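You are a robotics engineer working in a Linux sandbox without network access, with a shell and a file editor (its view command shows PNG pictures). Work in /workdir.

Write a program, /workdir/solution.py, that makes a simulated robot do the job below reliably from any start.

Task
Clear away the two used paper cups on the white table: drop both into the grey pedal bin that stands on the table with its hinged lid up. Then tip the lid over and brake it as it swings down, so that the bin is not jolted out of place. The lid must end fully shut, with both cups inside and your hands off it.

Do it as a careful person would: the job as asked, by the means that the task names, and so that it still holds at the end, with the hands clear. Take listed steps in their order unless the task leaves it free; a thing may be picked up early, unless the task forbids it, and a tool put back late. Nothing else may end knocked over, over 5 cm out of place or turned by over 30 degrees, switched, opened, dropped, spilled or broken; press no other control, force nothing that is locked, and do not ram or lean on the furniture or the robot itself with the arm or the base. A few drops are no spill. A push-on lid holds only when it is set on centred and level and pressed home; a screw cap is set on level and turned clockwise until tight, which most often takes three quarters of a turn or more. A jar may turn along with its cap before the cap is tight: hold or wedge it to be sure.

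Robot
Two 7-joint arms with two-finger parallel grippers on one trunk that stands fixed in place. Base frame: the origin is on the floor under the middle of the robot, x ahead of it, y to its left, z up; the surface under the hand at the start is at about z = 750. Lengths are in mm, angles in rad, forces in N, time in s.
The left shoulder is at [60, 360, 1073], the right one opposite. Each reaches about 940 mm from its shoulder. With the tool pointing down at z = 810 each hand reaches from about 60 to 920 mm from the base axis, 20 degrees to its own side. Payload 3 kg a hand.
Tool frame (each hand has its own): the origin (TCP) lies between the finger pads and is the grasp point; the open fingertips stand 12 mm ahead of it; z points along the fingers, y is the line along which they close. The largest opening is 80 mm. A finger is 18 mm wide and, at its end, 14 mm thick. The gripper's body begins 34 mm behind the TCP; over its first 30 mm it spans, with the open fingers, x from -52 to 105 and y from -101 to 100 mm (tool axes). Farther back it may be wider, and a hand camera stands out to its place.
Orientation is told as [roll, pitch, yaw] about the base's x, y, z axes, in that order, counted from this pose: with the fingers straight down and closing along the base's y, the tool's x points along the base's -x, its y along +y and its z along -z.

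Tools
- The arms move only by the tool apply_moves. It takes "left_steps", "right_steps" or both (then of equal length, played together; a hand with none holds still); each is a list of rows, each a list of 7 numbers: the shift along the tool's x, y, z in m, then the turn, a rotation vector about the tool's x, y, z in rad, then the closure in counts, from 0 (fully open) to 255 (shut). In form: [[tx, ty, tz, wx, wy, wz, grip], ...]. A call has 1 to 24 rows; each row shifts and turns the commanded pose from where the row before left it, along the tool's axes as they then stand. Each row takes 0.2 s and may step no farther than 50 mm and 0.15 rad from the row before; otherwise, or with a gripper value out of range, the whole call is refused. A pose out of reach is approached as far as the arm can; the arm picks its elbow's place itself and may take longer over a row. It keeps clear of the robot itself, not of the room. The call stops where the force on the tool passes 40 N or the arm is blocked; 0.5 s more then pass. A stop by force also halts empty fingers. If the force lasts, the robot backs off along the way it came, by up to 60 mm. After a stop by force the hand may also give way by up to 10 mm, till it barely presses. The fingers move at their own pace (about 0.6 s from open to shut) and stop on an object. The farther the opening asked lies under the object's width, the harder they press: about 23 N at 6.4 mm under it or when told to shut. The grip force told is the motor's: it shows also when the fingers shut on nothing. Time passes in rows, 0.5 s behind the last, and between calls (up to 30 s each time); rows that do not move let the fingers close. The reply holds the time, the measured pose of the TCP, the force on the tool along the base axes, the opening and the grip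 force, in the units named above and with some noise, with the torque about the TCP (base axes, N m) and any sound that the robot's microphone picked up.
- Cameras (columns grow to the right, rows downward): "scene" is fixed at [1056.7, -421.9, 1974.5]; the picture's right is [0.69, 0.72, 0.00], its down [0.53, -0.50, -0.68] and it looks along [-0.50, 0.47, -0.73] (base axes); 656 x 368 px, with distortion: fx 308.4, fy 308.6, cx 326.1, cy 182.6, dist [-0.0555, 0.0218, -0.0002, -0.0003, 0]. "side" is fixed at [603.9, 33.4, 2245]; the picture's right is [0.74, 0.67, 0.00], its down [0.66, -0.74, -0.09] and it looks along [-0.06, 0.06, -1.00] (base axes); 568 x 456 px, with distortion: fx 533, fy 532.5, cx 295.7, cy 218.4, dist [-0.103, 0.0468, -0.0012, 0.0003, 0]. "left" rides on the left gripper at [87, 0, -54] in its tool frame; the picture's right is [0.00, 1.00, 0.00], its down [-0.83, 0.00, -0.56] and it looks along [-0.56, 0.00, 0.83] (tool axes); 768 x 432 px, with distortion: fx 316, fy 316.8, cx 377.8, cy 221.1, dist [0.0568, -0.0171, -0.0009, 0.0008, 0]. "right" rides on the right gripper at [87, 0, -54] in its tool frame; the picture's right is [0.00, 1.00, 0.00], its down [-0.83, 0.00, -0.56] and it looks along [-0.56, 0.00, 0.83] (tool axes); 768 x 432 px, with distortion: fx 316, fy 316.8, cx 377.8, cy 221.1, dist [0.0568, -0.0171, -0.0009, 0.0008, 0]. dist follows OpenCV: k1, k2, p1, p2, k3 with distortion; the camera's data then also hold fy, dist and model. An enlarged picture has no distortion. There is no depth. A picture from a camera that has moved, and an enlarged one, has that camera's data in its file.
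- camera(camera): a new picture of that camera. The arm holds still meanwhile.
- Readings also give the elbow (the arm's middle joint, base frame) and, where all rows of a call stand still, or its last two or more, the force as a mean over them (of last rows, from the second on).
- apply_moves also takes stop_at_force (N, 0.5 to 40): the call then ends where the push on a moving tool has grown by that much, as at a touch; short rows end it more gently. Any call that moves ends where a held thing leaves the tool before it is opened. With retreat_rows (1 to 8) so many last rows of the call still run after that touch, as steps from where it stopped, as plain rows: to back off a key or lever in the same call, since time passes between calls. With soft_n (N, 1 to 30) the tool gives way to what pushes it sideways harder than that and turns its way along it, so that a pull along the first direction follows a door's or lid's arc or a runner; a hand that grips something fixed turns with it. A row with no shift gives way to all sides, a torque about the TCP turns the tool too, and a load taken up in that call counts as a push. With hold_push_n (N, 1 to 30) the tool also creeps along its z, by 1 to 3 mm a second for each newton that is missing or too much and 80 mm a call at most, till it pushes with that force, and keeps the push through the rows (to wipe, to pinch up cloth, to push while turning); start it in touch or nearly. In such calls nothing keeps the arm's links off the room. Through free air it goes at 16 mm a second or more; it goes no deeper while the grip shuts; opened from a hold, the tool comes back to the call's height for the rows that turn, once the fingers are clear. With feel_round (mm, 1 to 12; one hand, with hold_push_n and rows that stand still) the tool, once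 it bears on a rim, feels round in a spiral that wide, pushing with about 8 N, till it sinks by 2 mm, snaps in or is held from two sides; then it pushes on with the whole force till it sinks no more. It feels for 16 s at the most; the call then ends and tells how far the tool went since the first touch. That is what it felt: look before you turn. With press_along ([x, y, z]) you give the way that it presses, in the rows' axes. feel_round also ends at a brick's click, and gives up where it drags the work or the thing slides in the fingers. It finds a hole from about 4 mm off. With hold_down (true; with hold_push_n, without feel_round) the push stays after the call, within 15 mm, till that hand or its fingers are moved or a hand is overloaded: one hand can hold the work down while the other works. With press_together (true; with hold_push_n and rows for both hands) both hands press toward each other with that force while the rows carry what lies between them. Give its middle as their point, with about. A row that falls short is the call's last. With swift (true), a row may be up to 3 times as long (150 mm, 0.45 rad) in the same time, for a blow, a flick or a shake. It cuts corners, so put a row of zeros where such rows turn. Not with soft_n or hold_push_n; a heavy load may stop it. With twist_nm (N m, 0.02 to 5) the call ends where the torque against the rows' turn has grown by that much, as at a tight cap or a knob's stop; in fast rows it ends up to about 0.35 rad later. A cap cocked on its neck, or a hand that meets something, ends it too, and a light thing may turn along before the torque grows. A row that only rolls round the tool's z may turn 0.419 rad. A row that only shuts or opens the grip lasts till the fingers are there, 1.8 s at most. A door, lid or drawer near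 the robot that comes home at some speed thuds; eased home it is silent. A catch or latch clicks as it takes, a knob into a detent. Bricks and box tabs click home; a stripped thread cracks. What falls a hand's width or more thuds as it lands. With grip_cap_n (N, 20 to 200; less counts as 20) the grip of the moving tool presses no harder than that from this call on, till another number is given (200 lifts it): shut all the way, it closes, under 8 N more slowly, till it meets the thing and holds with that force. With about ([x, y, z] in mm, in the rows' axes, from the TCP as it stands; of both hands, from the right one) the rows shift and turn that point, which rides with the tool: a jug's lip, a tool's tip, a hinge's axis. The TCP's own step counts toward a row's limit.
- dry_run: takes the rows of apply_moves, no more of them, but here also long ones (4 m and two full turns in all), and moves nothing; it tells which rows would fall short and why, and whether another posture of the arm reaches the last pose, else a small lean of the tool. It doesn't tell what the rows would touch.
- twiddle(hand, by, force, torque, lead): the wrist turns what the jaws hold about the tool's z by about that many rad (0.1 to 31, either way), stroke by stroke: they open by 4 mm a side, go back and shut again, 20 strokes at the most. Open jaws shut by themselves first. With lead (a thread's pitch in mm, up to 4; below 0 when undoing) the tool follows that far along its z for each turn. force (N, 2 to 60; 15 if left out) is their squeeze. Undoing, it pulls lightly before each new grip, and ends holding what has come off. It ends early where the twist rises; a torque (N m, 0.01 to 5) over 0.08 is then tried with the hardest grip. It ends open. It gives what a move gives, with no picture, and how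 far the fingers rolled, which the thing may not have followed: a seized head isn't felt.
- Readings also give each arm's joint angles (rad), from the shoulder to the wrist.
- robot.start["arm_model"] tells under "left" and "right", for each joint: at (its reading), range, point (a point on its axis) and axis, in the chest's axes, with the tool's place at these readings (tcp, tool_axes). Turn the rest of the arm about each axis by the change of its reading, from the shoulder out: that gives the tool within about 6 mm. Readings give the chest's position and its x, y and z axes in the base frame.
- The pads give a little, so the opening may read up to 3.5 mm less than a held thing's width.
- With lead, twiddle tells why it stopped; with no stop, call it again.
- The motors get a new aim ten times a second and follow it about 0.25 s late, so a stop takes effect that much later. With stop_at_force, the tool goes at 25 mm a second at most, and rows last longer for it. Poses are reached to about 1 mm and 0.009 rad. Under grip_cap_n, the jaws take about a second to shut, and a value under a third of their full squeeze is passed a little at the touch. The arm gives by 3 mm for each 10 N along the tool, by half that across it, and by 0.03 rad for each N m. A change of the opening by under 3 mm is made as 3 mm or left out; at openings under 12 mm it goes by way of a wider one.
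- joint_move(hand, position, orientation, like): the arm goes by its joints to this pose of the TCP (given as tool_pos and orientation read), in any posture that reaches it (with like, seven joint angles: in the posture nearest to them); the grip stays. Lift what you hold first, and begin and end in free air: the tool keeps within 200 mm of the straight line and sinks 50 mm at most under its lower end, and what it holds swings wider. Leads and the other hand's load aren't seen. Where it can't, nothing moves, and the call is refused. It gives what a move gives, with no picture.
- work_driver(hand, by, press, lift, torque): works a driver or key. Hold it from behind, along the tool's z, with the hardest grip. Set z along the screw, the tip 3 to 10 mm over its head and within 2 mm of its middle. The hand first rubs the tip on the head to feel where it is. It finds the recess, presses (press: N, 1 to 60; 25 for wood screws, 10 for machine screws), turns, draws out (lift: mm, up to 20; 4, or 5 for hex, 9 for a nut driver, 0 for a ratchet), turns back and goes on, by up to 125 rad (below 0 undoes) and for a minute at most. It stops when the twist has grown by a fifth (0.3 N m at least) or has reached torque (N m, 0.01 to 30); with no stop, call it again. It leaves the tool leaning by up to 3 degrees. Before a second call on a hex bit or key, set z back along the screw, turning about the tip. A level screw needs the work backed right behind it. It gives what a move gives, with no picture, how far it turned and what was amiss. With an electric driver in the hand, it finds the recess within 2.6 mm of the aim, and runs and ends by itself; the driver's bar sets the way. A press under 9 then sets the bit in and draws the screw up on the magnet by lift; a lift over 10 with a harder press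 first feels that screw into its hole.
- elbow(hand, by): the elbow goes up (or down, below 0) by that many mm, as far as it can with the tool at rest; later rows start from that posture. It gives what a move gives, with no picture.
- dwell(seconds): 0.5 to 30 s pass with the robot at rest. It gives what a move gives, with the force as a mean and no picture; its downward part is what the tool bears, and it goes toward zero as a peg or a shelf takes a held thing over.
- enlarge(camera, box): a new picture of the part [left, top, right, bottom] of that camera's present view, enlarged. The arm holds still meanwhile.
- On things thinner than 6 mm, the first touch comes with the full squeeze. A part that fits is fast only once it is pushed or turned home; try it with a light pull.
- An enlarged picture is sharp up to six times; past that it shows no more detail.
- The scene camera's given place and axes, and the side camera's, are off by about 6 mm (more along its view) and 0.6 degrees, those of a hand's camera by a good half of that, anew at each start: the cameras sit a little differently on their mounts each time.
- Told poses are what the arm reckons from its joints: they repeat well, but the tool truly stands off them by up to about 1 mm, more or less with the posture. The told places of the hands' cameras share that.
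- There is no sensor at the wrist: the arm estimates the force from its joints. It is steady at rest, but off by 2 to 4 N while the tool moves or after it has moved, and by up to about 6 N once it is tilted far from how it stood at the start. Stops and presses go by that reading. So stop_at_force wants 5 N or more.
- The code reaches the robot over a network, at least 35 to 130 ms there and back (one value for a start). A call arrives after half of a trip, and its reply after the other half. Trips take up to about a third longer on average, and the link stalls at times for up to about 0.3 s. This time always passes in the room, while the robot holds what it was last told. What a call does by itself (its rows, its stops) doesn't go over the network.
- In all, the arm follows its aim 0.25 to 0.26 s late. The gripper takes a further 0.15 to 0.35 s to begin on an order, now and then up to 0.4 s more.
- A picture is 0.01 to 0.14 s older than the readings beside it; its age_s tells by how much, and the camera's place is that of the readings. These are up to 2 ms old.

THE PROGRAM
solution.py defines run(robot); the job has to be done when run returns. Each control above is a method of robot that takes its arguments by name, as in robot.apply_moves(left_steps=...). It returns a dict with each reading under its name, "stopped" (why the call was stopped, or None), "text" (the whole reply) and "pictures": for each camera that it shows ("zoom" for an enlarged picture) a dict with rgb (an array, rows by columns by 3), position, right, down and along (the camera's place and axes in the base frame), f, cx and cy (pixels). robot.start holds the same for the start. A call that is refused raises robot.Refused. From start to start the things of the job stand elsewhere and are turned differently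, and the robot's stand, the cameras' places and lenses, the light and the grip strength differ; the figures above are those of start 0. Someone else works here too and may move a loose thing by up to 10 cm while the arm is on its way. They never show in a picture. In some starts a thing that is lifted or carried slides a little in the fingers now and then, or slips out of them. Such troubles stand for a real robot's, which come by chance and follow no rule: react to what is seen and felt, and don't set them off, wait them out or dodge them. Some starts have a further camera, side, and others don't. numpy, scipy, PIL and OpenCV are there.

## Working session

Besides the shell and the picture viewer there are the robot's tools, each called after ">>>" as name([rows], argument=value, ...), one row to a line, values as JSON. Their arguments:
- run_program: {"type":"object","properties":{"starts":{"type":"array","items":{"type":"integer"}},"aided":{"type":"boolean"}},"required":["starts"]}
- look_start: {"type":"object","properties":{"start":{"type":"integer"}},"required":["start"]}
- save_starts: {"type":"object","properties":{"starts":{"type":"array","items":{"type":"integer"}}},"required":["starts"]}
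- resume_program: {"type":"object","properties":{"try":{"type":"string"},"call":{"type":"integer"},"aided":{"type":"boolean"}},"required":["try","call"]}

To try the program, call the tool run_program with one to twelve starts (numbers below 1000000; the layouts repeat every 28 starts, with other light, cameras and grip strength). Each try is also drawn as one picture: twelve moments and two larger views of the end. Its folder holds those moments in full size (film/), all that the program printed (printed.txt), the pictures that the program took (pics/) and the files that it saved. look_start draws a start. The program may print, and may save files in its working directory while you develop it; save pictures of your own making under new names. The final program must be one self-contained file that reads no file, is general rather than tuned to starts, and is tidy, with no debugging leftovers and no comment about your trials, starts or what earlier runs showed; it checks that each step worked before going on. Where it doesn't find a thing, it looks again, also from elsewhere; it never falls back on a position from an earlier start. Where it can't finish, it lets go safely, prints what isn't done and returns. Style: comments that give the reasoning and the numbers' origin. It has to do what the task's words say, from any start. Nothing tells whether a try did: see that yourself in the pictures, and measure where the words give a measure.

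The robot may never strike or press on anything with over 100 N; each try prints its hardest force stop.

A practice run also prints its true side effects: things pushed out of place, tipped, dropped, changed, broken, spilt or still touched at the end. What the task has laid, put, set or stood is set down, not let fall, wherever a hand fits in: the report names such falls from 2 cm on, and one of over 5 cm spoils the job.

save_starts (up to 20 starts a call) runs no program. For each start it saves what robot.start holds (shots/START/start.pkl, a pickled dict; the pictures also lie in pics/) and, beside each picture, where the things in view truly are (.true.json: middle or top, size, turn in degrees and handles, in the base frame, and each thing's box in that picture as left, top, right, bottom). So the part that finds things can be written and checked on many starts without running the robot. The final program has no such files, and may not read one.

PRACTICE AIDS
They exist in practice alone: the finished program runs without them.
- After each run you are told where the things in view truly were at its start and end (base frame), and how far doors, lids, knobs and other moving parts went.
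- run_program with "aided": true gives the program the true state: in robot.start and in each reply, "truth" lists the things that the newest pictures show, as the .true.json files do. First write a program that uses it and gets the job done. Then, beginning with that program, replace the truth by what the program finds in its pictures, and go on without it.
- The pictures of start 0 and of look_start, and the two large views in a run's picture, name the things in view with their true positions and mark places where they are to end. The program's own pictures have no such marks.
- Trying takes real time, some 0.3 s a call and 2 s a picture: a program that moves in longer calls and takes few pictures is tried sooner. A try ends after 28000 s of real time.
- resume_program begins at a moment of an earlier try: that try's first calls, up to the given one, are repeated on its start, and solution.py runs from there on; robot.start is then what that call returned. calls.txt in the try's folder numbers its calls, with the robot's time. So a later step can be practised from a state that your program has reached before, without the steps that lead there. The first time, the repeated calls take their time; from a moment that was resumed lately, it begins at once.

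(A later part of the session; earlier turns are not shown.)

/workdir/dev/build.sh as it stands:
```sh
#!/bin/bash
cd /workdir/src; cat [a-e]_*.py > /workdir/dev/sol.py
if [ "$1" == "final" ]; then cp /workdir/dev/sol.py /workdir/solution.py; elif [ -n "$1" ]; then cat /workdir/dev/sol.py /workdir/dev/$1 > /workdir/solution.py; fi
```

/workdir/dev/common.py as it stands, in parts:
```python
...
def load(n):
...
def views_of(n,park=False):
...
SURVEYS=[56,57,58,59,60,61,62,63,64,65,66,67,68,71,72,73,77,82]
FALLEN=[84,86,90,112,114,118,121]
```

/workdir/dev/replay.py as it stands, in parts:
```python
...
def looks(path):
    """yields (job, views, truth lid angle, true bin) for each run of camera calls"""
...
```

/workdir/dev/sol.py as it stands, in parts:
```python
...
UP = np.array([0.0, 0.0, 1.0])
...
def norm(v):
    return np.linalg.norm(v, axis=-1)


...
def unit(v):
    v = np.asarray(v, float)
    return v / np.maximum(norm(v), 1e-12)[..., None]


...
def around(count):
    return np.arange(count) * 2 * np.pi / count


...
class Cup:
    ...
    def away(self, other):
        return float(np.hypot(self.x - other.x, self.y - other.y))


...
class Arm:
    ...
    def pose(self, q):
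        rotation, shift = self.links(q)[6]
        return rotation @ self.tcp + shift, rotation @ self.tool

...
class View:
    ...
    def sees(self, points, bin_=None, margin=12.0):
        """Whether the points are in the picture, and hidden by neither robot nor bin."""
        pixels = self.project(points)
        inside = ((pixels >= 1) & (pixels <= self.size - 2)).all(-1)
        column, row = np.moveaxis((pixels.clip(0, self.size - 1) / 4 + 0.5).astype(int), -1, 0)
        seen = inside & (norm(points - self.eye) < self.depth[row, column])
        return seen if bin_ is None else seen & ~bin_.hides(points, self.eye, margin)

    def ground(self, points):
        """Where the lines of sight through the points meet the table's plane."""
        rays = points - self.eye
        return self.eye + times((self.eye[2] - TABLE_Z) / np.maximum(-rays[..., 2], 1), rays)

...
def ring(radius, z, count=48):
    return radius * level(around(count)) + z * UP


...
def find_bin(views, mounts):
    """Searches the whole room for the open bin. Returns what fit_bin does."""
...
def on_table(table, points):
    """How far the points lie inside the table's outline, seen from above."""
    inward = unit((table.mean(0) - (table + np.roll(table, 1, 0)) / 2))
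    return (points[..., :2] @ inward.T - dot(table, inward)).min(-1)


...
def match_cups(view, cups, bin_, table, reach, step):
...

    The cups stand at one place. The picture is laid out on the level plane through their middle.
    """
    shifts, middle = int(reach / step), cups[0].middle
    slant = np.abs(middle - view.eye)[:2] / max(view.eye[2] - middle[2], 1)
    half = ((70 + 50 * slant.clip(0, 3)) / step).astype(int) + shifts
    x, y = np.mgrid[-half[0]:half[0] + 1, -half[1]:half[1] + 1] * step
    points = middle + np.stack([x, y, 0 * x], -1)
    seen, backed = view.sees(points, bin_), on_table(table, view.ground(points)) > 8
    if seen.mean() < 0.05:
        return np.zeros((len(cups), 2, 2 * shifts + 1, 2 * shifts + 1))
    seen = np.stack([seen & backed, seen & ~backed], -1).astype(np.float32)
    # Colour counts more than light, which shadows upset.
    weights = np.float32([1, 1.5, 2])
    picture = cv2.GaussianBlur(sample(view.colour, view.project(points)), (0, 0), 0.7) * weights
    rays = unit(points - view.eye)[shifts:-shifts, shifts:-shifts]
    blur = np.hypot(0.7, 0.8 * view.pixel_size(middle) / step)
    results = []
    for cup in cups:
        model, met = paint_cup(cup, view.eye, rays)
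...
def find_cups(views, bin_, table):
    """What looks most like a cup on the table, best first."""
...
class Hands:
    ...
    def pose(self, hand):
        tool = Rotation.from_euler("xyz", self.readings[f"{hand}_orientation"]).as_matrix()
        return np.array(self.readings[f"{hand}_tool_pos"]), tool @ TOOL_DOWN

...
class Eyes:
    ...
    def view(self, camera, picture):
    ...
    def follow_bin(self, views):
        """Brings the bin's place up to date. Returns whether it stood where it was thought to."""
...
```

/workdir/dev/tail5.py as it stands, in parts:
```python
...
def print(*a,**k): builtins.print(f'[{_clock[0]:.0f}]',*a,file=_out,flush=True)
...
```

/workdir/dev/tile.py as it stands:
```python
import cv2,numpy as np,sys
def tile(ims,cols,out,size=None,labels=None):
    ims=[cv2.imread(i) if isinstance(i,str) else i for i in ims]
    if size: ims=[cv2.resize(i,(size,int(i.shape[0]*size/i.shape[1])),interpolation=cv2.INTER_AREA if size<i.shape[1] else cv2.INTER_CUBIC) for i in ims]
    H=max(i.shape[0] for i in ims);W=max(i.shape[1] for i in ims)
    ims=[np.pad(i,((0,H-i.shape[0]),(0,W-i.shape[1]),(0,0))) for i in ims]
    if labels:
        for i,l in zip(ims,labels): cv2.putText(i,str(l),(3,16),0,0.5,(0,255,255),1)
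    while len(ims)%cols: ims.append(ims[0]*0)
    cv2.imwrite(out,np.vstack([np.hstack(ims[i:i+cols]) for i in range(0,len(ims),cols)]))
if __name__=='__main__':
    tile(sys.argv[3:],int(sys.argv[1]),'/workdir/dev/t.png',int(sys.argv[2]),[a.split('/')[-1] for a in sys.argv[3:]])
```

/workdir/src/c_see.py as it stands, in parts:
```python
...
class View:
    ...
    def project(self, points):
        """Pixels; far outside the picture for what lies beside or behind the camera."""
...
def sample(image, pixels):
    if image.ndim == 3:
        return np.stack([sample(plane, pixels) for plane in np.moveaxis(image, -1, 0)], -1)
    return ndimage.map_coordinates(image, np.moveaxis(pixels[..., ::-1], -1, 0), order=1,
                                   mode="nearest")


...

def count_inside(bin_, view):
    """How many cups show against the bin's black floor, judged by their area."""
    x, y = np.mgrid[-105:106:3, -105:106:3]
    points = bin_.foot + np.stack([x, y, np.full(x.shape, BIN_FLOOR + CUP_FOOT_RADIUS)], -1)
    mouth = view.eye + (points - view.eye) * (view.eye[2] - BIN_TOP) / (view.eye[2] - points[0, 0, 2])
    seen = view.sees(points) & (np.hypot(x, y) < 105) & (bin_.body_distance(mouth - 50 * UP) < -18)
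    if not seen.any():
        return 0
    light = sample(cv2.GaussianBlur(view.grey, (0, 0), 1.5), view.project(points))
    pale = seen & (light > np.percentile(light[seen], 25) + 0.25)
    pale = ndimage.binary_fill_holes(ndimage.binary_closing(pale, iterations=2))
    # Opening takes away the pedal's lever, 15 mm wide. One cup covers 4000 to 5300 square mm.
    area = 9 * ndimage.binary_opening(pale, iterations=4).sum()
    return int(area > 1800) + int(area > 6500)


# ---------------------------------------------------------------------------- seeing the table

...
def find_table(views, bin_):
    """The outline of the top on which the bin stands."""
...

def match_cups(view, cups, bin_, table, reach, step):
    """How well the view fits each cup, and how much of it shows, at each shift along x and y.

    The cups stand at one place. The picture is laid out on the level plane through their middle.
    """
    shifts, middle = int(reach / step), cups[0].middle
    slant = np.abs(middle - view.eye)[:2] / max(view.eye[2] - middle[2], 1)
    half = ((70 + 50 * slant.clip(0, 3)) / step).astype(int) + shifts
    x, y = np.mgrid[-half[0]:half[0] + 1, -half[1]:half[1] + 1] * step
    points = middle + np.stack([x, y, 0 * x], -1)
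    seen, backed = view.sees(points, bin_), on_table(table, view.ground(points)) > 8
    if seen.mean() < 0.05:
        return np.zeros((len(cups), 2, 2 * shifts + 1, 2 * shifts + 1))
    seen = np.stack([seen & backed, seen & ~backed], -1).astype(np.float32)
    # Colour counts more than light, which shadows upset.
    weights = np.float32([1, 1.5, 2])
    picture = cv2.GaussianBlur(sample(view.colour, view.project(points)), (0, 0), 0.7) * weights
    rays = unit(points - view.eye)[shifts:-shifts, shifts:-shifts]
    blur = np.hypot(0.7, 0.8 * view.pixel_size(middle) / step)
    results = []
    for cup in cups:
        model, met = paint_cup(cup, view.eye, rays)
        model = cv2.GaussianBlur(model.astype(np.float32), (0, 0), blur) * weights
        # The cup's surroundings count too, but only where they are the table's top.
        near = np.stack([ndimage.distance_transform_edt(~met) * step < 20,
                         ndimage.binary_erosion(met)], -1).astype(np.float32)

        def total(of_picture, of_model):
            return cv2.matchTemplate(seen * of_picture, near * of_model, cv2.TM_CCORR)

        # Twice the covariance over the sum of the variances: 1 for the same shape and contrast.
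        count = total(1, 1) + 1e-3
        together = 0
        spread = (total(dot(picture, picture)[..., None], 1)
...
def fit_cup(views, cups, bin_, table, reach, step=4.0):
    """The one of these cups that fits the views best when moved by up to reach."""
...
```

>>> run_program(starts=[29,2,3,4,5,6,8,9,10,11,12,14], aided=true)

```text
start 29: the program ran to its end; ended at 536 s after 310 calls; force stops 0; side effects: none; picture: runs/014_start29/film.png
truly, at the start (base frame, mm): paper cup middle [273.0, -124.0, 793.0], turned -8.0 degrees; bin top [605.0, -164.0, 774.0], turned -87.0 degrees; paper cup middle [364.0, 200.0, 793.0], turned -79.0 degrees; pedal bin lid middle [753.0, -156.0, 1224.0], turned to 94.0 degrees (shut 0.0, open 94.0)
truly, at the end (base frame, mm): paper cup middle [592.0, -103.0, 805.0], turned 13.0 degrees; bin top [605.0, -164.0, 774.0], turned -87.0 degrees; paper cup middle [364.0, 200.0, 793.0], turned -79.0 degrees; pedal bin lid middle [753.0, -156.0, 1224.0], turned to 94.0 degrees (shut 0.0, open 94.0)
truly, parts that move: pedal bin lid turns from 0 (shut) to 94 (open) degrees: 94 at the start, 94 to 94 on the way, 94 at the end; pedal turns from 0 (shut) to 6 (open) degrees: -0 at the start, -0 to -0 on the way, -0 at the end

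start 2: the program ran to its end; ended at 196 s after 113 calls; force stops 0; side effects: none; picture: runs/014_start2/film.png
truly, at the start (base frame, mm): paper cup middle [395.0, -226.0, 793.0], turned 72.0 degrees; bin top [624.0, -6.0, 774.0], turned 171.0 degrees; paper cup middle [357.0, 191.0, 793.0], turned 42.0 degrees; pedal bin lid middle [600.0, -152.0, 1224.0], turned to 94.0 degrees (shut 0.0, open 94.0)
truly, at the end (base frame, mm): pedal bin lid middle [624.0, -5.0, 1113.0], turned to -0.0 degrees (shut 0.0, open 94.0)
truly, parts that move: pedal bin lid turns from 0 (shut) to 94 (open) degrees: 94 at the start, -0 to 94 on the way, -0 at the end; pedal turns from 0 (shut) to 6 (open) degrees: -0 at the start, -0 to -0 on the way, -0 at the end

start 3: the program ran to its end; ended at 66 s after 39 calls; force stops 0; side effects: none; picture: runs/014_start3/film.png
truly, at the start (base frame, mm): paper cup middle [1359.0, -33.0, 793.0], turned -42.0 degrees; bin top [668.0, -8.0, 774.0], turned -60.0 degrees; paper cup middle [861.0, -132.0, 793.0], turned -85.0 degrees; pedal bin lid middle [795.0, 66.0, 1224.0], turned to 94.0 degrees (shut 0.0, open 94.0)
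truly, at the end (base frame, mm): paper cup middle [1359.0, -33.0, 793.0], turned -42.0 degrees; bin top [668.0, -8.0, 774.0], turned -60.0 degrees; paper cup middle [681.0, -33.0, 817.0], turned -84.0 degrees; pedal bin lid middle [795.0, 66.0, 1224.0], turned to 94.0 degrees (shut 0.0, open 94.0)
truly, parts that move: pedal bin lid turns from 0 (shut) to 94 (open) degrees: 94 at the start, 94 to 94 on the way, 94 at the end; pedal turns from 0 (shut) to 6 (open) degrees: -0 at the start, -0 to -0 on the way, -0 at the end

start 4: the program ran to its end; ended at 217 s after 122 calls; force stops 0; side effects: none; picture: runs/014_start4/film.png
truly, at the start (base frame, mm): paper cup middle [307.0, -86.0, 793.0], turned -24.0 degrees; bin top [716.0, 3.0, 774.0], turned -117.0 degrees; paper cup middle [316.0, 43.0, 793.0], turned 47.0 degrees; pedal bin lid middle [848.0, -63.0, 1224.0], turned to 94.0 degrees (shut 0.0, open 94.0)
truly, at the end (base frame, mm): pedal bin lid middle [715.0, 3.0, 1113.0], turned to -0.0 degrees (shut 0.0, open 94.0)
truly, parts that move: pedal bin lid turns from 0 (shut) to 94 (open) degrees: 94 at the start, -0 to 94 on the way, -0 at the end; pedal turns from 0 (shut) to 6 (open) degrees: -0 at the start, -0 to -0 on the way, -0 at the end

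start 5: the program ran to its end; ended at 179 s after 106 calls; force stops 0; side effects: none; picture: runs/014_start5/film.png
truly, at the start (base frame, mm): paper cup middle [418.0, -166.0, 793.0], turned 160.0 degrees; bin top [570.0, 117.0, 774.0], turned 8.0 degrees; paper cup middle [253.0, 253.0, 793.0], turned 97.0 degrees; pedal bin lid middle [549.0, 263.0, 1224.0], turned to 94.0 degrees (shut 0.0, open 94.0)
truly, at the end (base frame, mm): pedal bin lid middle [570.0, 116.0, 1113.0], turned to -0.0 degrees (shut 0.0, open 94.0)
truly, parts that move: pedal bin lid turns from 0 (shut) to 94 (open) degrees: 94 at the start, -0 to 94 on the way, -0 at the end; pedal turns from 0 (shut) to 6 (open) degrees: -0 at the start, -0 to -0 on the way, -0 at the end

start 6: the program ran to its end; ended at 200 s after 106 calls; force stops 0; side effects: none; picture: runs/014_start6/film.png
truly, at the start (base frame, mm): paper cup middle [438.0, -117.0, 793.0], turned -170.0 degrees; bin top [726.0, 57.0, 774.0], turned 37.0 degrees; paper cup middle [324.0, 166.0, 793.0], turned 41.0 degrees; pedal bin lid middle [638.0, 176.0, 1224.0], turned to 94.0 degrees (shut 0.0, open 94.0)
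truly, at the end (base frame, mm): pedal bin lid middle [727.0, 56.0, 1113.0], turned to -0.0 degrees (shut 0.0, open 94.0)
truly, parts that move: pedal bin lid turns from 0 (shut) to 94 (open) degrees: 94 at the start, -0 to 94 on the way, -0 at the end; pedal turns from 0 (shut) to 6 (open) degrees: -0 at the start, -0 to -0 on the way, -0 at the end

start 8: the program ran to its end; ended at 178 s after 102 calls; force stops 0; side effects: none; picture: runs/014_start8/film.png
truly, at the start (base frame, mm): paper cup middle [383.0, -436.0, 793.0], turned 139.0 degrees; bin top [750.0, 2.0, 774.0], turned -126.0 degrees; paper cup middle [287.0, 151.0, 793.0], turned -82.0 degrees; pedal bin lid middle [870.0, -85.0, 1224.0], turned to 94.0 degrees (shut 0.0, open 94.0)
truly, at the end (base frame, mm): pedal bin lid middle [749.0, 3.0, 1113.0], turned to -0.0 degrees (shut 0.0, open 94.0)
truly, parts that move: pedal bin lid turns from 0 (shut) to 94 (open) degrees: 94 at the start, -0 to 94 on the way, -0 at the end; pedal turns from 0 (shut) to 6 (open) degrees: -0 at the start, -0 to -0 on the way, -0 at the end

start 9: the program ran to its end; ended at 196 s after 106 calls; force stops 0; side effects: none; picture: runs/014_start9/film.png
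truly, at the start (base frame, mm): paper cup middle [446.0, -180.0, 793.0], turned 11.0 degrees; paper cup middle [452.0, 165.0, 793.0], turned -99.0 degrees; pedal bin lid middle [772.0, 104.0, 1224.0], turned to 94.0 degrees (shut 0.0, open 94.0)
truly, at the end (base frame, mm): pedal bin lid middle [798.0, -43.0, 1113.0], turned to -0.0 degrees (shut 0.0, open 94.0)
truly, parts that move: pedal bin lid turns from 0 (shut) to 94 (open) degrees: 94 at the start, -0 to 94 on the way, -0 at the end; pedal turns from 0 (shut) to 6 (open) degrees: -0 at the start, -0 to -0 on the way, -0 at the end

start 10: the program ran to its end; ended at 203 s after 104 calls; force stops 0; side effects: none; picture: runs/014_start10/film.png
truly, at the start (base frame, mm): paper cup middle [835.0, -152.0, 793.0], turned 159.0 degrees; bin top [321.0, -602.0, 774.0], turned -98.0 degrees; paper cup middle [867.0, -580.0, 793.0], turned -74.0 degrees; pedal bin lid middle [468.0, -622.0, 1224.0], turned to 94.0 degrees (shut 0.0, open 94.0)
truly, at the end (base frame, mm): pedal bin lid middle [320.0, -602.0, 1113.0], turned to -0.0 degrees (shut 0.0, open 94.0)
truly, parts that move: pedal bin lid turns from 0 (shut) to 94 (open) degrees: 94 at the start, -0 to 94 on the way, -0 at the end; pedal turns from 0 (shut) to 6 (open) degrees: -0 at the start, -0 to -0 on the way, -0 at the end

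start 11: the program ran to its end; ended at 176 s after 100 calls; force stops 0; side effects: none; picture: runs/014_start11/film.png
truly, at the start (base frame, mm): paper cup middle [678.0, -218.0, 793.0], turned -157.0 degrees; bin top [545.0, 49.0, 774.0], turned -24.0 degrees; paper cup middle [291.0, 31.0, 793.0], turned 15.0 degrees; pedal bin lid middle [606.0, 184.0, 1224.0], turned to 94.0 degrees (shut 0.0, open 94.0)
truly, at the end (base frame, mm): pedal bin lid middle [545.0, 48.0, 1113.0], turned to -0.0 degrees (shut 0.0, open 94.0)
truly, parts that move: pedal bin lid turns from 0 (shut) to 94 (open) degrees: 94 at the start, -0 to 94 on the way, -0 at the end; pedal turns from 0 (shut) to 6 (open) degrees: -0 at the start, -0 to -0 on the way, -0 at the end

start 12: the program ran to its end; ended at 185 s after 107 calls; force stops 0; side effects: none; picture: runs/014_start12/film.png
truly, at the start (base frame, mm): paper cup middle [431.0, -18.0, 793.0], turned -140.0 degrees; bin top [643.0, 348.0, 774.0], turned 68.0 degrees; paper cup middle [360.0, 297.0, 793.0], turned 13.0 degrees; pedal bin lid middle [506.0, 403.0, 1224.0], turned to 94.0 degrees (shut 0.0, open 94.0)
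truly, at the end (base frame, mm): paper cup middle [618.0, 298.0, 817.0], turned -26.0 degrees; pedal bin lid middle [644.0, 347.0, 1113.0], turned to -0.0 degrees (shut 0.0, open 94.0)
truly, parts that move: pedal bin lid turns from 0 (shut) to 94 (open) degrees: 94 at the start, -0 to 94 on the way, -0 at the end; pedal turns from 0 (shut) to 6 (open) degrees: -0 at the start, -0 to -0 on the way, -0 at the end

start 14: the program ran to its end; ended at 355 s after 200 calls; force stops 0; side effects: none; picture: runs/014_start14/film.png
truly, at the start (base frame, mm): paper cup middle [518.0, 73.0, 793.0], turned -44.0 degrees; bin top [795.0, 129.0, 774.0], turned 0.0 degrees; paper cup middle [350.0, 299.0, 793.0], turned -25.0 degrees; pedal bin lid middle [796.0, 277.0, 1224.0], turned to 94.0 degrees (shut 0.0, open 94.0); funnel middle [577.0, -270.0, 856.0], turned -90.0 degrees
truly, at the end (base frame, mm): pedal bin lid middle [795.0, 128.0, 1113.0], turned to -0.0 degrees (shut 0.0, open 94.0)
truly, parts that move: pedal bin lid turns from 0 (shut) to 94 (open) degrees: 94 at the start, -0 to 94 on the way, -0 at the end; pedal turns from 0 (shut) to 6 (open) degrees: -0 at the start, -0 to -0 on the way, -0 at the end
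```

```bash
cd /workdir/runs; cat 014_start29/out.txt | grep -v "fresh\|bin True" | cut -c1-170 | head -70; for n in 2 4 5 6 8 9 10 11 12 14; do echo "== $n"; grep -i "setback\|refus\|count_\|not done\|trace\|lid\|left the\|end " 014_start$n/out.txt | cut -c1-150 | tr '\n' ';'; echo; done
```

```text
[0] bin False err front 1.4 side -0.9 head 0.2
[7]   fit 2 upr(361,201) s0.68 e3
[7] survey 2 ['upr(273,-122) s0.86 e2', 'upr(361,201) s0.68 e3'] 15s
[7] choose upr(273,-122) s0.86 e2 left cost 1.5 lean 7 5s
[36]   at left [313. -99. 922.] cost 1.5 0s
[36]   fit 1 upr(276,-124) s0.88 e3
[40]   fit 1 upt(264,-87) s0.39 e34
[40] Setback: the cup is no longer as it was seen.
[50]   fit 2 upr(361,201) s0.69 e3
[50] survey 2 ['upr(260,-50) s0.86 e4', 'upr(361,201) s0.69 e3'] 5s
[50] choose upr(260,-50) s0.86 e4 right cost 1.0 lean 7 4s
[67]   at right [283. -10. 922.] cost 1.0 0s
[67]   fit 1 upr(263,-53) s0.90 e1
[70]   fit 1 upr(263,-53) s0.82 e1
[83]   at right [ 604. -133. 1212.] cost 0.4 0s
[91]     apply_moves thud None [[267.3, 402.0, 1538.3], [605.7, -133.2, 1136.0]]
[94] count_inside 2
[100]   fit 2 upr(361,204) s0.69 e5
[100] survey 1 ['upr(361,204) s0.69 e5'] 7s
[100] choose upr(361,204) s0.69 e5 right cost 2.6 lean 16 4s
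[120]   at right [388. 158. 924.] cost 2.6 0s
[120]   fit 1 lyi(350,193) s0.59 e16
[120] Setback: the cup is no longer as it was seen.
[131]   fit 2 upr(361,201) s0.68 e3
[131] survey 1 ['upr(361,201) s0.68 e3'] 7s
[131] choose upr(361,201) s0.68 e3 right cost 2.4 lean 16 4s
[150]   at right [388. 155. 924.] cost 2.4 0s
[150]   fit 1 lyi(371,189) s0.59 e13
[150] Setback: the cup is no longer as it was seen.
[160]   fit 2 upr(361,201) s0.68 e3
[160] survey 1 ['upr(361,201) s0.68 e3'] 7s
[160] choose upr(361,201) s0.68 e3 right cost 2.4 lean 16 4s
[179]   at right [388. 155. 924.] cost 2.4 0s
[179]   fit 1 lyi(371,189) s0.59 e13
[179] Setback: the cup is no longer as it was seen.
[189]   fit 2 upr(361,204) s0.67 e5
[189] survey 1 ['upr(361,204) s0.67 e5'] 6s
[189] choose upr(361,204) s0.67 e5 right cost 2.6 lean 16 4s
[209]   at right [388. 158. 924.] cost 2.6 0s
[209]   fit 1 lyi(373,189) s0.59 e14
[209] Setback: the cup is no longer as it was seen.
[219]   fit 2 upr(361,204) s0.67 e5
[219] survey 1 ['upr(361,204) s0.67 e5'] 6s
[219] choose upr(361,204) s0.67 e5 right cost 2.6 lean 16 4s
[238]   at right [388. 158. 924.] cost 2.6 0s
[238]   fit 1 lyi(354,195) s0.59 e11
[238] Setback: the cup is no longer as it was seen.
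[248]   fit 2 upr(361,204) s0.67 e5
[248] survey 1 ['upr(361,204) s0.67 e5'] 6s
[248] choose upr(361,204) s0.67 e5 right cost 2.6 lean 16 4s
[267]   at right [388. 158. 924.] cost 2.6 0s
[267]   fit 1 lyi(352,193) s0.59 e14
[267] Setback: the cup is no longer as it was seen.
[277]   fit 2 upr(361,200) s0.67 e3
[277] survey 1 ['upr(361,200) s0.67 e3'] 6s
[277] choose upr(361,200) s0.67 e3 right cost 2.3 lean 16 4s
[297]   at right [388. 154. 924.] cost 2.3 0s
[297]   fit 1 lyi(373,186) s0.59 e17
[297] Setback: the cup is no longer as it was seen.
[307]   fit 2 upr(361,200) s0.67 e3
[307] survey 1 ['upr(361,200) s0.67 e3'] 6s
[307] choose upr(361,200) s0.67 e3 right cost 2.3 lean 16 4s
[326]   at right [388. 154. 924.] cost 2.3 0s
[326]   fit 1 lyi(350,191) s0.59 e17
[326] Setback: the cup is no longer as it was seen.
[337]   fit 2 upr(361,200) s0.67 e3
[337] survey 1 ['upr(361,200) s0.67 e3'] 6s
[337] choose upr(361,200) s0.67 e3 right cost 2.3 lean 16 4s
[354]   at right [388. 154. 924.] cost 2.3 0s
[354]   fit 1 lyi(371,188) s0.59 e14
== 2
[67] count_inside 2;[137] count_inside 2;[145] lid 94 true 94.0;[170] lid 60 true 60.1;[196] lid 0 true -0.0;[196] end 319s real, 56 cpu;
== 4
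[40] Setback: the cup is no longer as it was seen.;[100] count_inside 1;[159] count_inside 1;[165] lid 94 true 94.0;[193] lid 62 true 60.9;[217] lid 0 true -0.0;[217] end 377s real, 65 cpu;
== 5
[62] count_inside 2;[120] count_inside 2;[130] lid 94 true 94.0;[156] lid 60 true 60.8;[179] lid 0 true -0.0;[179] end 298s real, 43 cpu;
== 6
[61] count_inside 1;[140] count_inside 2;[148] lid 94 true 94.0;[174] lid 62 true 60.5;[199] lid 0 true -0.0;[199] end 371s real, 59 cpu;
== 8
[64] count_inside 1;[116] count_inside 2;[124] lid 94 true 94.0;[154] lid 60 true 60.5;[178] lid 0 true -0.0;[178] end 309s real, 51 cpu;
== 9
[67] count_inside 2;[132] count_inside 2;[141] lid 94 true 94.0;[169] lid 60 true 60.3;[195] lid 0 true -0.0;[195] end 337s real, 55 cpu;
== 10
[71] count_inside 2;[141] count_inside 2;[148] lid 94 true 94.0;[180] lid 62 true 59.9;[202] lid 0 true -0.0;[202] end 384s real, 65 cpu;
== 11
[60] count_inside 2;[112] count_inside 2;[120] lid 94 true 94.0;[149] lid 60 true 60.1;[175] lid 0 true -0.0;[175] end 299s real, 46 cpu;
== 12
[62] count_inside 2;[124] count_inside 2;[131] lid 94 true 94.0;[158] lid 62 true 60.3;[185] lid 0 true -0.0;[185] end 317s real, 50 cpu;
== 14
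[57] count_inside 1;[82] Setback: the cup is no longer as it was seen.;[107] Setback: the cup is no longer as it was seen.;[133] Setback: the cup is no longer as it was seen.;[159] Setback: the cup is no longer as it was seen.;[183] Setback: the cup is no longer as it was seen.;[208] Setback: the cup is no longer as it was seen.;[238] Setback: the cup is no longer as it was seen.;[297] count_inside 2;[305] lid 94 true 94.0;[330] lid 60 true 60.0;[355] lid 0 true -0.0;[355] end 546s real, 126 cpu;
```

```bash
cd /workdir/dev && grep -v "fresh\|bin True" ../runs/014_start14/out.txt | sed -n 8,30p | cut -c1-140; cat > t14.py <<'E'
import sys; from replay import *; from tile import tile
ims=[];lab=[]
for n,idx in ((29,(3,)),(14,(3,4)),(4,(0,))):
    k=0
    for job,V,T in looks(f'/workdir/runs/014_start{n}/log.pkl'):
        if len(V)==1 and V[0].eye[2]<1100:
            if k in idx or (n==29 and k==4): ims.append(V[0].rgb[...,::-1].copy()); lab.append(f'{n} {k}')
            k+=1
tile(ims[:4],2,'t.png',640,lab)
E
python t14.py
```

```text
[54]     apply_moves thud None [[724.1, 96.1, 1132.2], [267.6, -402.1, 1538.5]]
[57] count_inside 1
[64] survey 1 ['upr(351,297) s0.81 e2'] 9s
[64] choose upr(351,297) s0.81 e2 left cost 3.2 lean 30 2s
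[82]   at left [413. 235. 908.] cost 3.2 0s
[82]   fit 1 lyi(339,283) s0.57 e19
[82] Setback: the cup is no longer as it was seen.
[89] survey 1 ['upr(351,297) s0.81 e2'] 9s
[89] choose upr(351,297) s0.81 e2 left cost 3.2 lean 30 2s
[107]   at left [413. 235. 908.] cost 3.2 0s
[107]   fit 1 lyi(339,283) s0.57 e19
[107] Setback: the cup is no longer as it was seen.
[114] survey 1 ['upr(348,297) s0.82 e3'] 9s
[114] choose upr(348,297) s0.82 e3 left cost 3.2 lean 30 2s
[133]   at left [410. 235. 908.] cost 3.2 0s
[133]   fit 1 lyi(340,287) s0.57 e16
[133] Setback: the cup is no longer as it was seen.
[141] survey 1 ['upr(348,296) s0.82 e4'] 9s
[141] choose upr(348,296) s0.82 e4 left cost 3.2 lean 30 2s
[159]   at left [410. 234. 908.] cost 3.2 0s
[159]   fit 1 lyi(339,284) s0.57 e19
[159] Setback: the cup is no longer as it was seen.
[166] survey 1 ['upr(348,296) s0.81 e4'] 8s
```

View /workdir/dev/t.png

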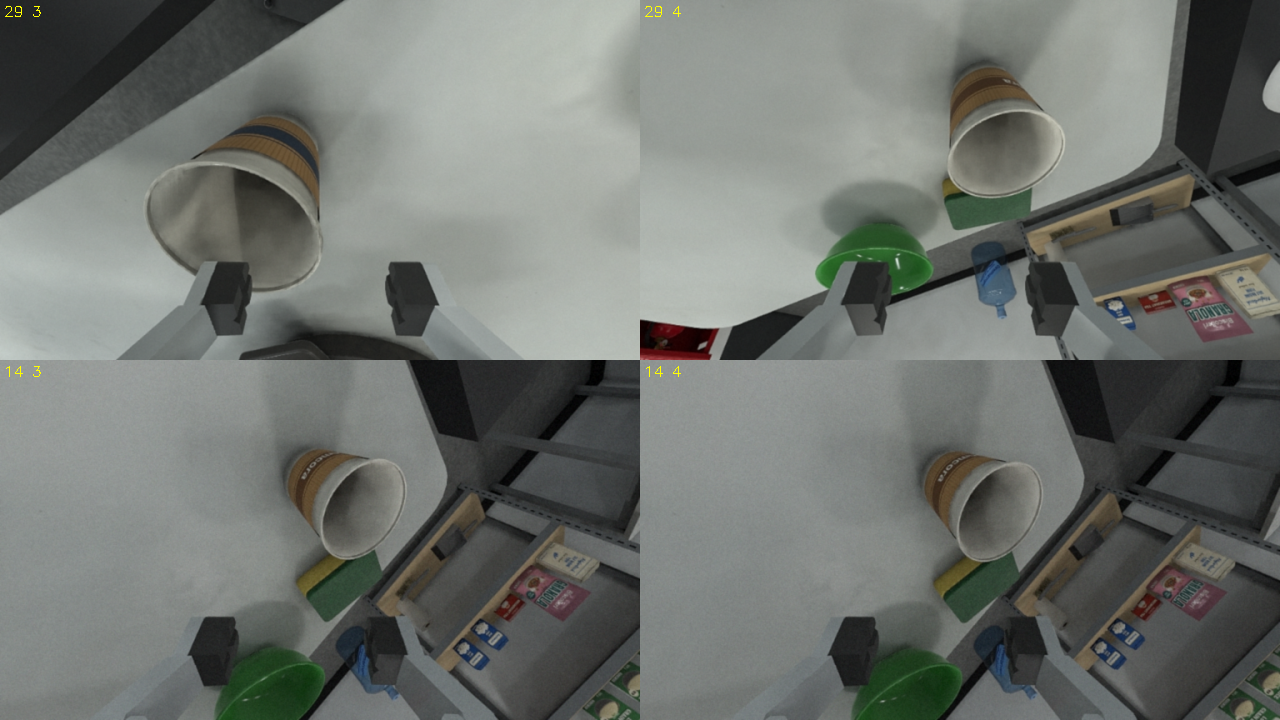

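```bash
cd /workdir/dev && cat > t14.py <<'E'
import sys; from replay import *; from tile import tile
ims=[];lab=[]
for n in (2,4,5,9,10,12):
    k=0
    for job,V,T in looks(f'/workdir/runs/014_start{n}/log.pkl'):
        if len(V)==1 and V[0].eye[2]>1100:
            ims.append(np.clip(V[0].rgb[...,::-1]*1.8,0,255).astype(np.uint8)); lab.append(f'{n} {k}')
            k+=1
tile(ims,3,'t.png',480,lab)
E
python t14.py
```

```text
(no output)
```

View /workdir/dev/t.png

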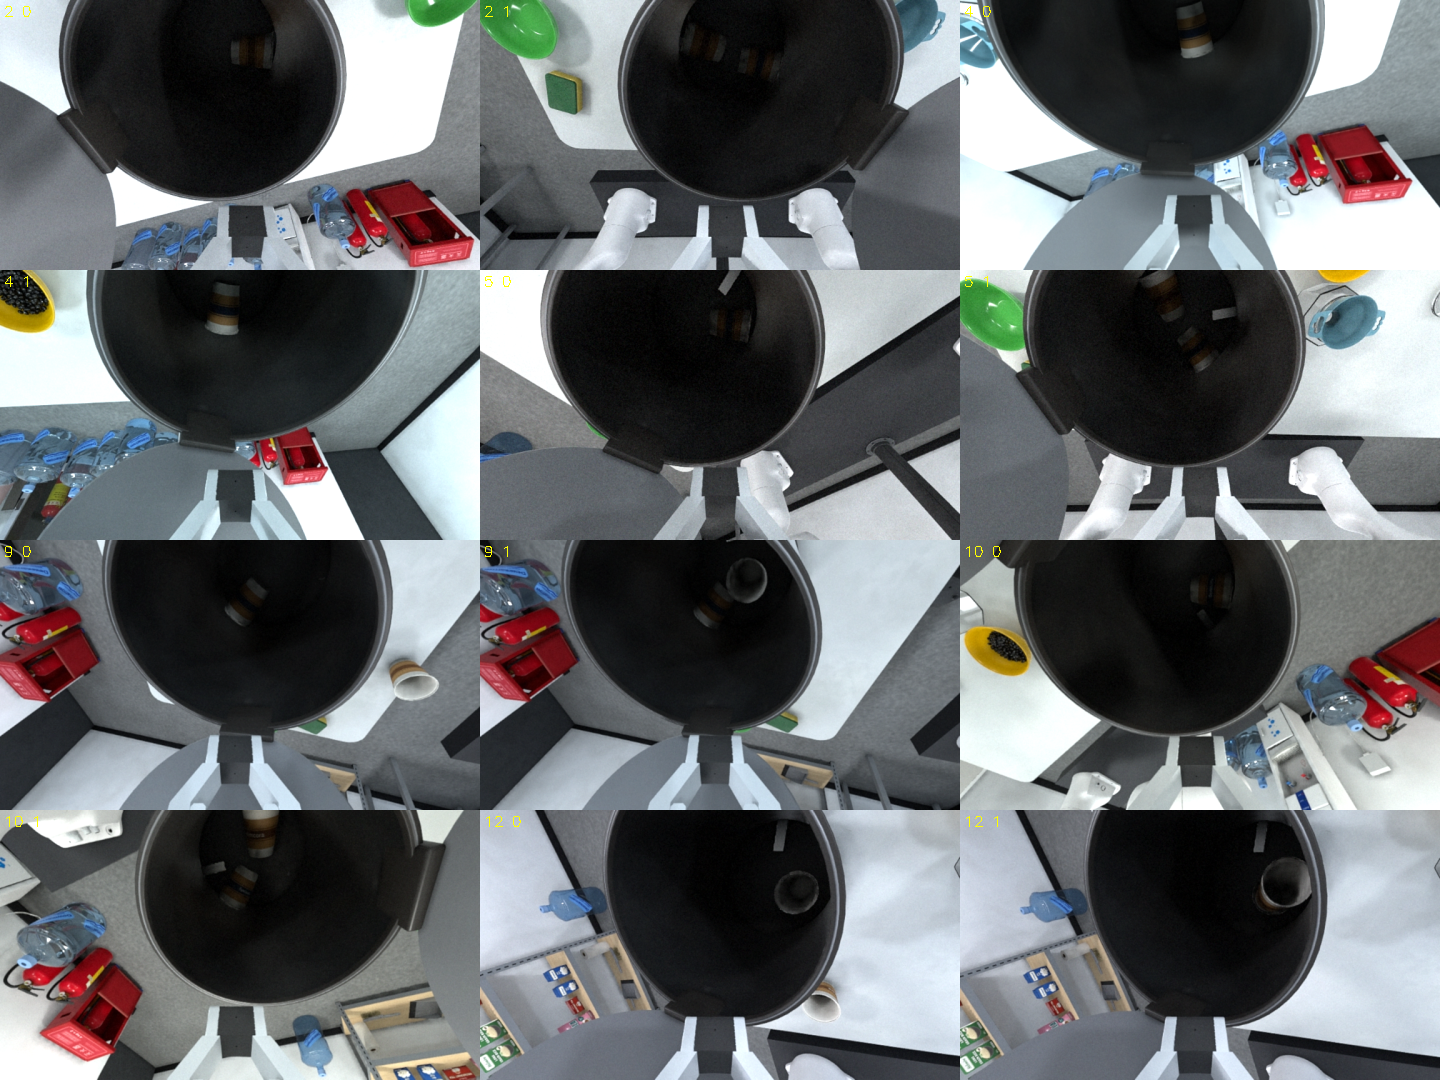

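```bash
cd /workdir && python - <<'E'
p='src/c_see.py'; s=open(p).read()
a=s.index('def count_inside'); b=s.index('# ---------------------------------------------------------------------------- seeing the table')
s=s[:a]+s[b:]
old=s[s.index('    seen = np.stack([seen & backed, seen & ~backed], -1).astype(np.float32)'):s.index('    rays = unit(points - view.eye)[shifts:-shifts')]
new='''    picture = cv2.GaussianBlur(sample(view.colour, view.project(points)), (0, 0), 0.7)
    if (seen & backed).any():
        # What is greener, bluer or darker than any part of a cup is some other thing.
        light, warm, green = np.moveaxis(picture - np.median(picture[seen & backed], 0), -1, 0)
        backed &= ~ndimage.binary_dilation((np.abs(green) > FG) | (warm < -0.3) | (light < -1.4))
    seen = np.stack([seen & backed, seen & ~backed], -1).astype(np.float32)
    # Colour counts more than light, which shadows upset.
    weights = np.float32([1, 1.5, 2])
    picture *= weights
'''
s=s.replace(old,new).replace('def match_cups','FG=0.12\ndef match_cups')
open(p,'w').write(s)
E
cd dev; ./build.sh; cat t12.py; cat > t15.py <<'E'
import sys; from replay import *; import sol
D=[]
for p in sorted(glob.glob('/workdir/runs/01[34]_start*/log.pkl')):
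    last=None
    for job,V,T in looks(p):
        if len(V)>1 and job.eyes.table is None:
            job.eyes.follow_bin(V); job.eyes.table=find_table(V,job.room.bin)
        if len(V)==1 and V[0].eye[2]<1100 and T['cups']:
            v=V[0]; tcp=job.hands.pose(v.camera)[0]
            t=min(T['cups'],key=lambda t:norm(np.array(t['centre'])-tcp))
            if abs(t['centre'][2]-793)>3 or norm(np.array(t['centre'][:2])-tcp[:2])>100: continue
            if last is not None and norm(last-tcp)<8: continue
            last=tcp
            D.append((p.split('/')[-2],v,job.room.bin,job.eyes.table,t['centre']))
pickle.dump(D,open('closeups.pkl','wb')); print(len(D))
E
python t15.py; cat > t16.py <<'E'
import sys; from replay import *; import sol
D=pickle.load(open('closeups.pkl','rb'))
for fg in (9,0.12,0.08):
    sol.FG=fg; R=[]
    for n,v,b,tab,c in D:
        u=fit_cup([v],[Cup(c[0]+3,c[1]-2)],b,tab,25.,2.)
        o=fit_cup([v],[Cup(c[0],c[1],'upturned')]+[Cup(c[0],c[1],'lying',h) for h in around(12)],b,tab,25.,5.)
        R.append((u.score,o.score,np.hypot(u.x-c[0],u.y-c[1])))
    R=np.array(R); print(fg,'score pct',np.percentile(R[:,0],(0,5,20,50)).round(2),'margin',np.percentile(R[:,0]-R[:,1],(0,5,20,50)).round(2),'err',np.percentile(R[:,2],(50,90,100)).round(1),[D[i][0] for i in np.argsort(R[:,0]-R[:,1])[:4]])
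E
python t16.py
```

```text
from common import *
from sol import *
from tile import tile
import sys,time
ims=[];lab=[]
for n in SURVEYS+FALLEN[3:]:
    room,V,t=views_of(n); W=[v for v in V[4:] if v.camera!='side']
    b,m,q=find_bin(W,{}); t0=time.time(); tb=find_table(W,b); t1=time.time(); C=[Cup(*c["centre"][:2]) for c in t["cups"]]; t2=time.time()
    tc=[Cup(*c['centre'][:2]) for c in t['cups']]
    (n,[int(norm(tb[i]-tb[i+1])) for i in(0,1)],[(c.stance[:3],round(c.score,2),int(min(c.away(x) for x in tc))) for c in C[:5]],len(C),round(t1-t0,1),round(t2-t1,1))
    [v.remount(m[v.camera]) for v in V if v.camera!="side"]; cl=map_clutter([v for v in V if v.camera!="side"] if n<84 else W,b,C[:2],tb); h=((cl==0)*np.arange(1,25)).max(2)*15
    im=cv2.applyColorMap(np.clip(h,0,255).astype(np.uint8),cv2.COLORMAP_JET); im[h==0]=60; im=cv2.resize(im,None,fx=3,fy=3,interpolation=0)
    P=lambda p:(int((p[1]+1350)/5+1),int((p[0]-150)/5+1))
    cv2.polylines(im,[np.array([P(p) for p in tb])],True,(255,255,255)); cv2.circle(im,P(b.foot),25,(200,200,200))
    for c in tc: cv2.circle(im,P(c.middle),7,(255,255,255))
    ims.append(im); lab.append(n)
tile(ims,3,'t.png',None,lab)
76
9 score pct [0.43 0.58 0.77 0.84] margin [-0.31 -0.04  0.17  0.24] err [3.9 6.7 8.1] ['014_start4', '014_start14', '014_start29', '014_start14']
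0.12 score pct [0.43 0.69 0.79 0.85] margin [-0.31  0.09  0.18  0.24] err [3.9 6.7 8.1] ['014_start4', '014_start11', '014_start14', '013_start1']
0.08 score pct [0.43 0.69 0.79 0.85] margin [-0.31  0.09  0.18  0.24] err [3.9 6.7 8.1] ['014_start4', '014_start11', '014_start14', '013_start1']
```

```bash
cd /workdir/dev; cat > t16.py <<'E'
import sys; from replay import *; import sol; from tile import tile
D=pickle.load(open('closeups.pkl','rb')); R=[]
for n,v,b,tab,c in D:
    u=fit_cup([v],[Cup(c[0]+3,c[1]-2)],b,tab,25.,2.)
    o=fit_cup([v],[Cup(c[0],c[1],'upturned')]+[Cup(c[0],c[1],'lying',h) for h in around(12)],b,tab,25.,5.)
    d=np.array([u.x-c[0],u.y-c[1],0]); f=unit((u.middle-v.eye)*[1,1,0])
    im=v.rgb[...,::-1].copy()
    for cc,col in ((u,(0,0,255)),(Cup(*c[:2]),(0,255,0))):
        for p in v.project(cc.middle+ring(36,42.5)): cv2.circle(im,tuple(int(x) for x in p),1,col,-1)
    R.append((u.score-o.score,u.score,d@f,d@np.cross(UP,f),n,im))
A=np.array([r[:4] for r in R]); print(A.mean(0),A.std(0))
R.sort(key=lambda r:r[0]); S=R[:4]; R.sort(key=lambda r:-np.hypot(r[2],r[3])); S+=R[:2]
tile([r[5] for r in S],3,'t.png',480,[f'{r[4]} m{r[0]:.2f} s{r[1]:.2f} {r[2]:.0f} {r[3]:.0f}' for r in S])
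E
python t16.py
```

```text
[ 0.2145205   0.8365832   1.79099769 -0.11159258] [0.08546258 0.08589014 3.16825027 2.61673991]
```

View /workdir/dev/t.png

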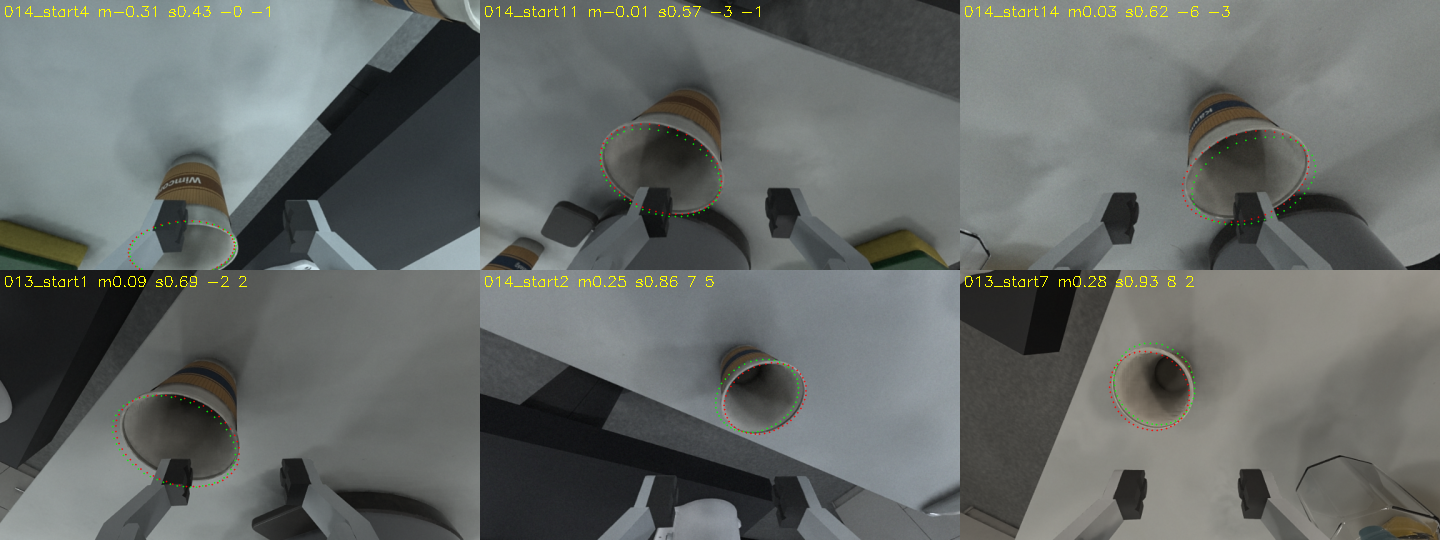

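```bash
cd /workdir && python - <<'E'
p='src/c_see.py'; s=open(p).read()
s=s.replace('''    seen, backed = view.sees(points, bin_), on_table(table, view.ground(points)) > 8
    if seen.mean() < 0.05:
        return np.zeros((len(cups), 2, 2 * shifts + 1, 2 * shifts + 1))
''','''    seen, ground = view.sees(points, bin_), view.ground(points)
    if seen.mean() < 0.05:
        return np.zeros((len(cups), 2, 2 * shifts + 1, 2 * shifts + 1))
    backed = (on_table(table, ground) > 8) & view.sees(ground, bin_)
''').replace("(np.abs(green) > FG) | (warm < -0.3) | (light < -1.4)","(np.abs(green) > 0.12) | (warm < -0.3) | (light < FG)").replace("FG=0.12","FG=-1.4")
open(p,'w').write(s)
E
cd dev; ./build.sh; cat > t16.py <<'E'
import sys; from replay import *; import sol
D=pickle.load(open('closeups.pkl','rb'))
for fg in (-1.4,-1.0,-0.75):
    sol.FG=fg; R=[]
    for n,v,b,tab,c in D:
        u=fit_cup([v],[Cup(c[0]+3,c[1]-2)],b,tab,25.,2.)
        o=fit_cup([v],[Cup(c[0],c[1],'upturned')]+[Cup(c[0],c[1],'lying',h) for h in around(12)],b,tab,25.,5.)
        R.append((u.score,o.score,np.hypot(u.x-c[0],u.y-c[1])))
    R=np.array(R); print(fg,'score',np.sort(R[:,0])[:6].round(2),'margin',np.sort(R[:,0]-R[:,1])[:6].round(2),'err',np.percentile(R[:,2],(50,90,100)).round(1),[D[i][0] for i in np.argsort(R[:,0]-R[:,1])[:4]])
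E
python t16.py & cat > t17.py <<'E'
from common import *
from sol import *
import sol,sys
for fg in (-1.0,):
  sol.FG=fg
  for n in SURVEYS+FALLEN[3:]:
    room,V,t=views_of(n); W=[v for v in V[4:] if v.camera!='side' or n%2]
    b,m,q=find_bin(W,{}); tb=find_table(W,b); C=find_cups(W,b,tb)
    tc=[Cup(*c['centre'][:2]) for c in t['cups']]
    print(n,[f'{c.stance[:3]} {c.score:.2f} e{min(c.away(x) for x in tc):.0f}' for c in C[:4]])
E
python t17.py; wait
```

```text
-1.4 score [0.43 0.69 0.7  0.7  0.75 0.76] margin [-0.31  0.09  0.12  0.12  0.13  0.13] err [3.6 6.7 8.1] ['014_start4', '013_start1', '014_start14', '014_start14']
-1.0 score [0.43 0.69 0.7  0.7  0.75 0.76] margin [-0.31  0.09  0.12  0.12  0.13  0.13] err [3.6 6.7 8.1] ['014_start4', '013_start1', '014_start14', '014_start14']
-0.75 score [0.43 0.68 0.7  0.72 0.76 0.76] margin [-0.31  0.09  0.11  0.12  0.13  0.13] err [3.6 6.7 8.1] ['014_start4', '013_start1', '014_start14', '013_start7']
56 ['upr 0.90 e3', 'upr 0.90 e4', 'upr 0.57 e385', 'lyi 0.50 e576']
57 ['upr 0.87 e1', 'upr 0.84 e5', 'upr 0.72 e188', 'upr 0.51 e116']
58 ['upr 0.89 e6', 'upr 0.88 e5', 'upr 0.64 e310', 'upr 0.47 e258']
59 ['upr 0.91 e6', 'upr 0.88 e7', 'upr 0.65 e334', 'lyi 0.56 e560']
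60 ['upr 0.89 e2', 'upr 0.88 e4', 'upr 0.67 e262', 'upr 0.53 e293']
61 ['upr 0.92 e4', 'upr 0.89 e2', 'upr 0.65 e231', 'lyi 0.47 e576']
62 ['upr 0.91 e3', 'upr 0.90 e5', 'upr 0.69 e389', 'lyi 0.50 e772']
63 ['upr 0.88 e1', 'upr 0.84 e4', 'upr 0.63 e414', 'upr 0.50 e172']
64 ['upr 0.89 e4', 'upr 0.89 e3', 'upr 0.69 e341', 'upr 0.53 e203']
65 ['upr 0.89 e3', 'upr 0.88 e2', 'lyi 0.46 e635', 'lyi 0.45 e706']
66 ['upr 0.87 e2', 'upr 0.86 e2', 'upr 0.60 e697', 'upr 0.59 e637']
67 ['upr 0.90 e1', 'upr 0.90 e3', 'upr 0.72 e216', 'lyi 0.50 e698']
68 ['upr 0.89 e4', 'upr 0.88 e2', 'lyi 0.59 e429', 'lyi 0.51 e549']
71 ['upr 0.90 e11', 'upr 0.87 e8', 'upr 0.61 e357', 'upr 0.49 e382']
72 ['upr 0.87 e1', 'upr 0.87 e2', 'upr 0.62 e363', 'lyi 0.47 e393']
73 ['upr 0.90 e1', 'upr 0.88 e1', 'upt 0.53 e573', 'upr 0.50 e215']
77 ['upr 0.87 e7', 'upr 0.87 e6', 'upr 0.59 e534', 'lyi 0.46 e704']
82 ['upr 0.89 e2', 'upr 0.85 e3', 'lyi 0.60 e1148', 'lyi 0.56 e564']
112 ['upr 0.88 e5', 'lyi 0.73 e2', 'lyi 0.58 e380', 'lyi 0.49 e552']
114 ['upr 0.90 e4', 'upr 0.69 e282', 'lyi 0.68 e4', 'upt 0.47 e646']
118 ['lyi 0.74 e5', 'lyi 0.67 e6', 'upr 0.61 e346', 'lyi 0.50 e794']
121 ['lyi 0.72 e2', 'lyi 0.49 e654', 'upr 0.45 e501', 'upr 0.45 e757']
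```

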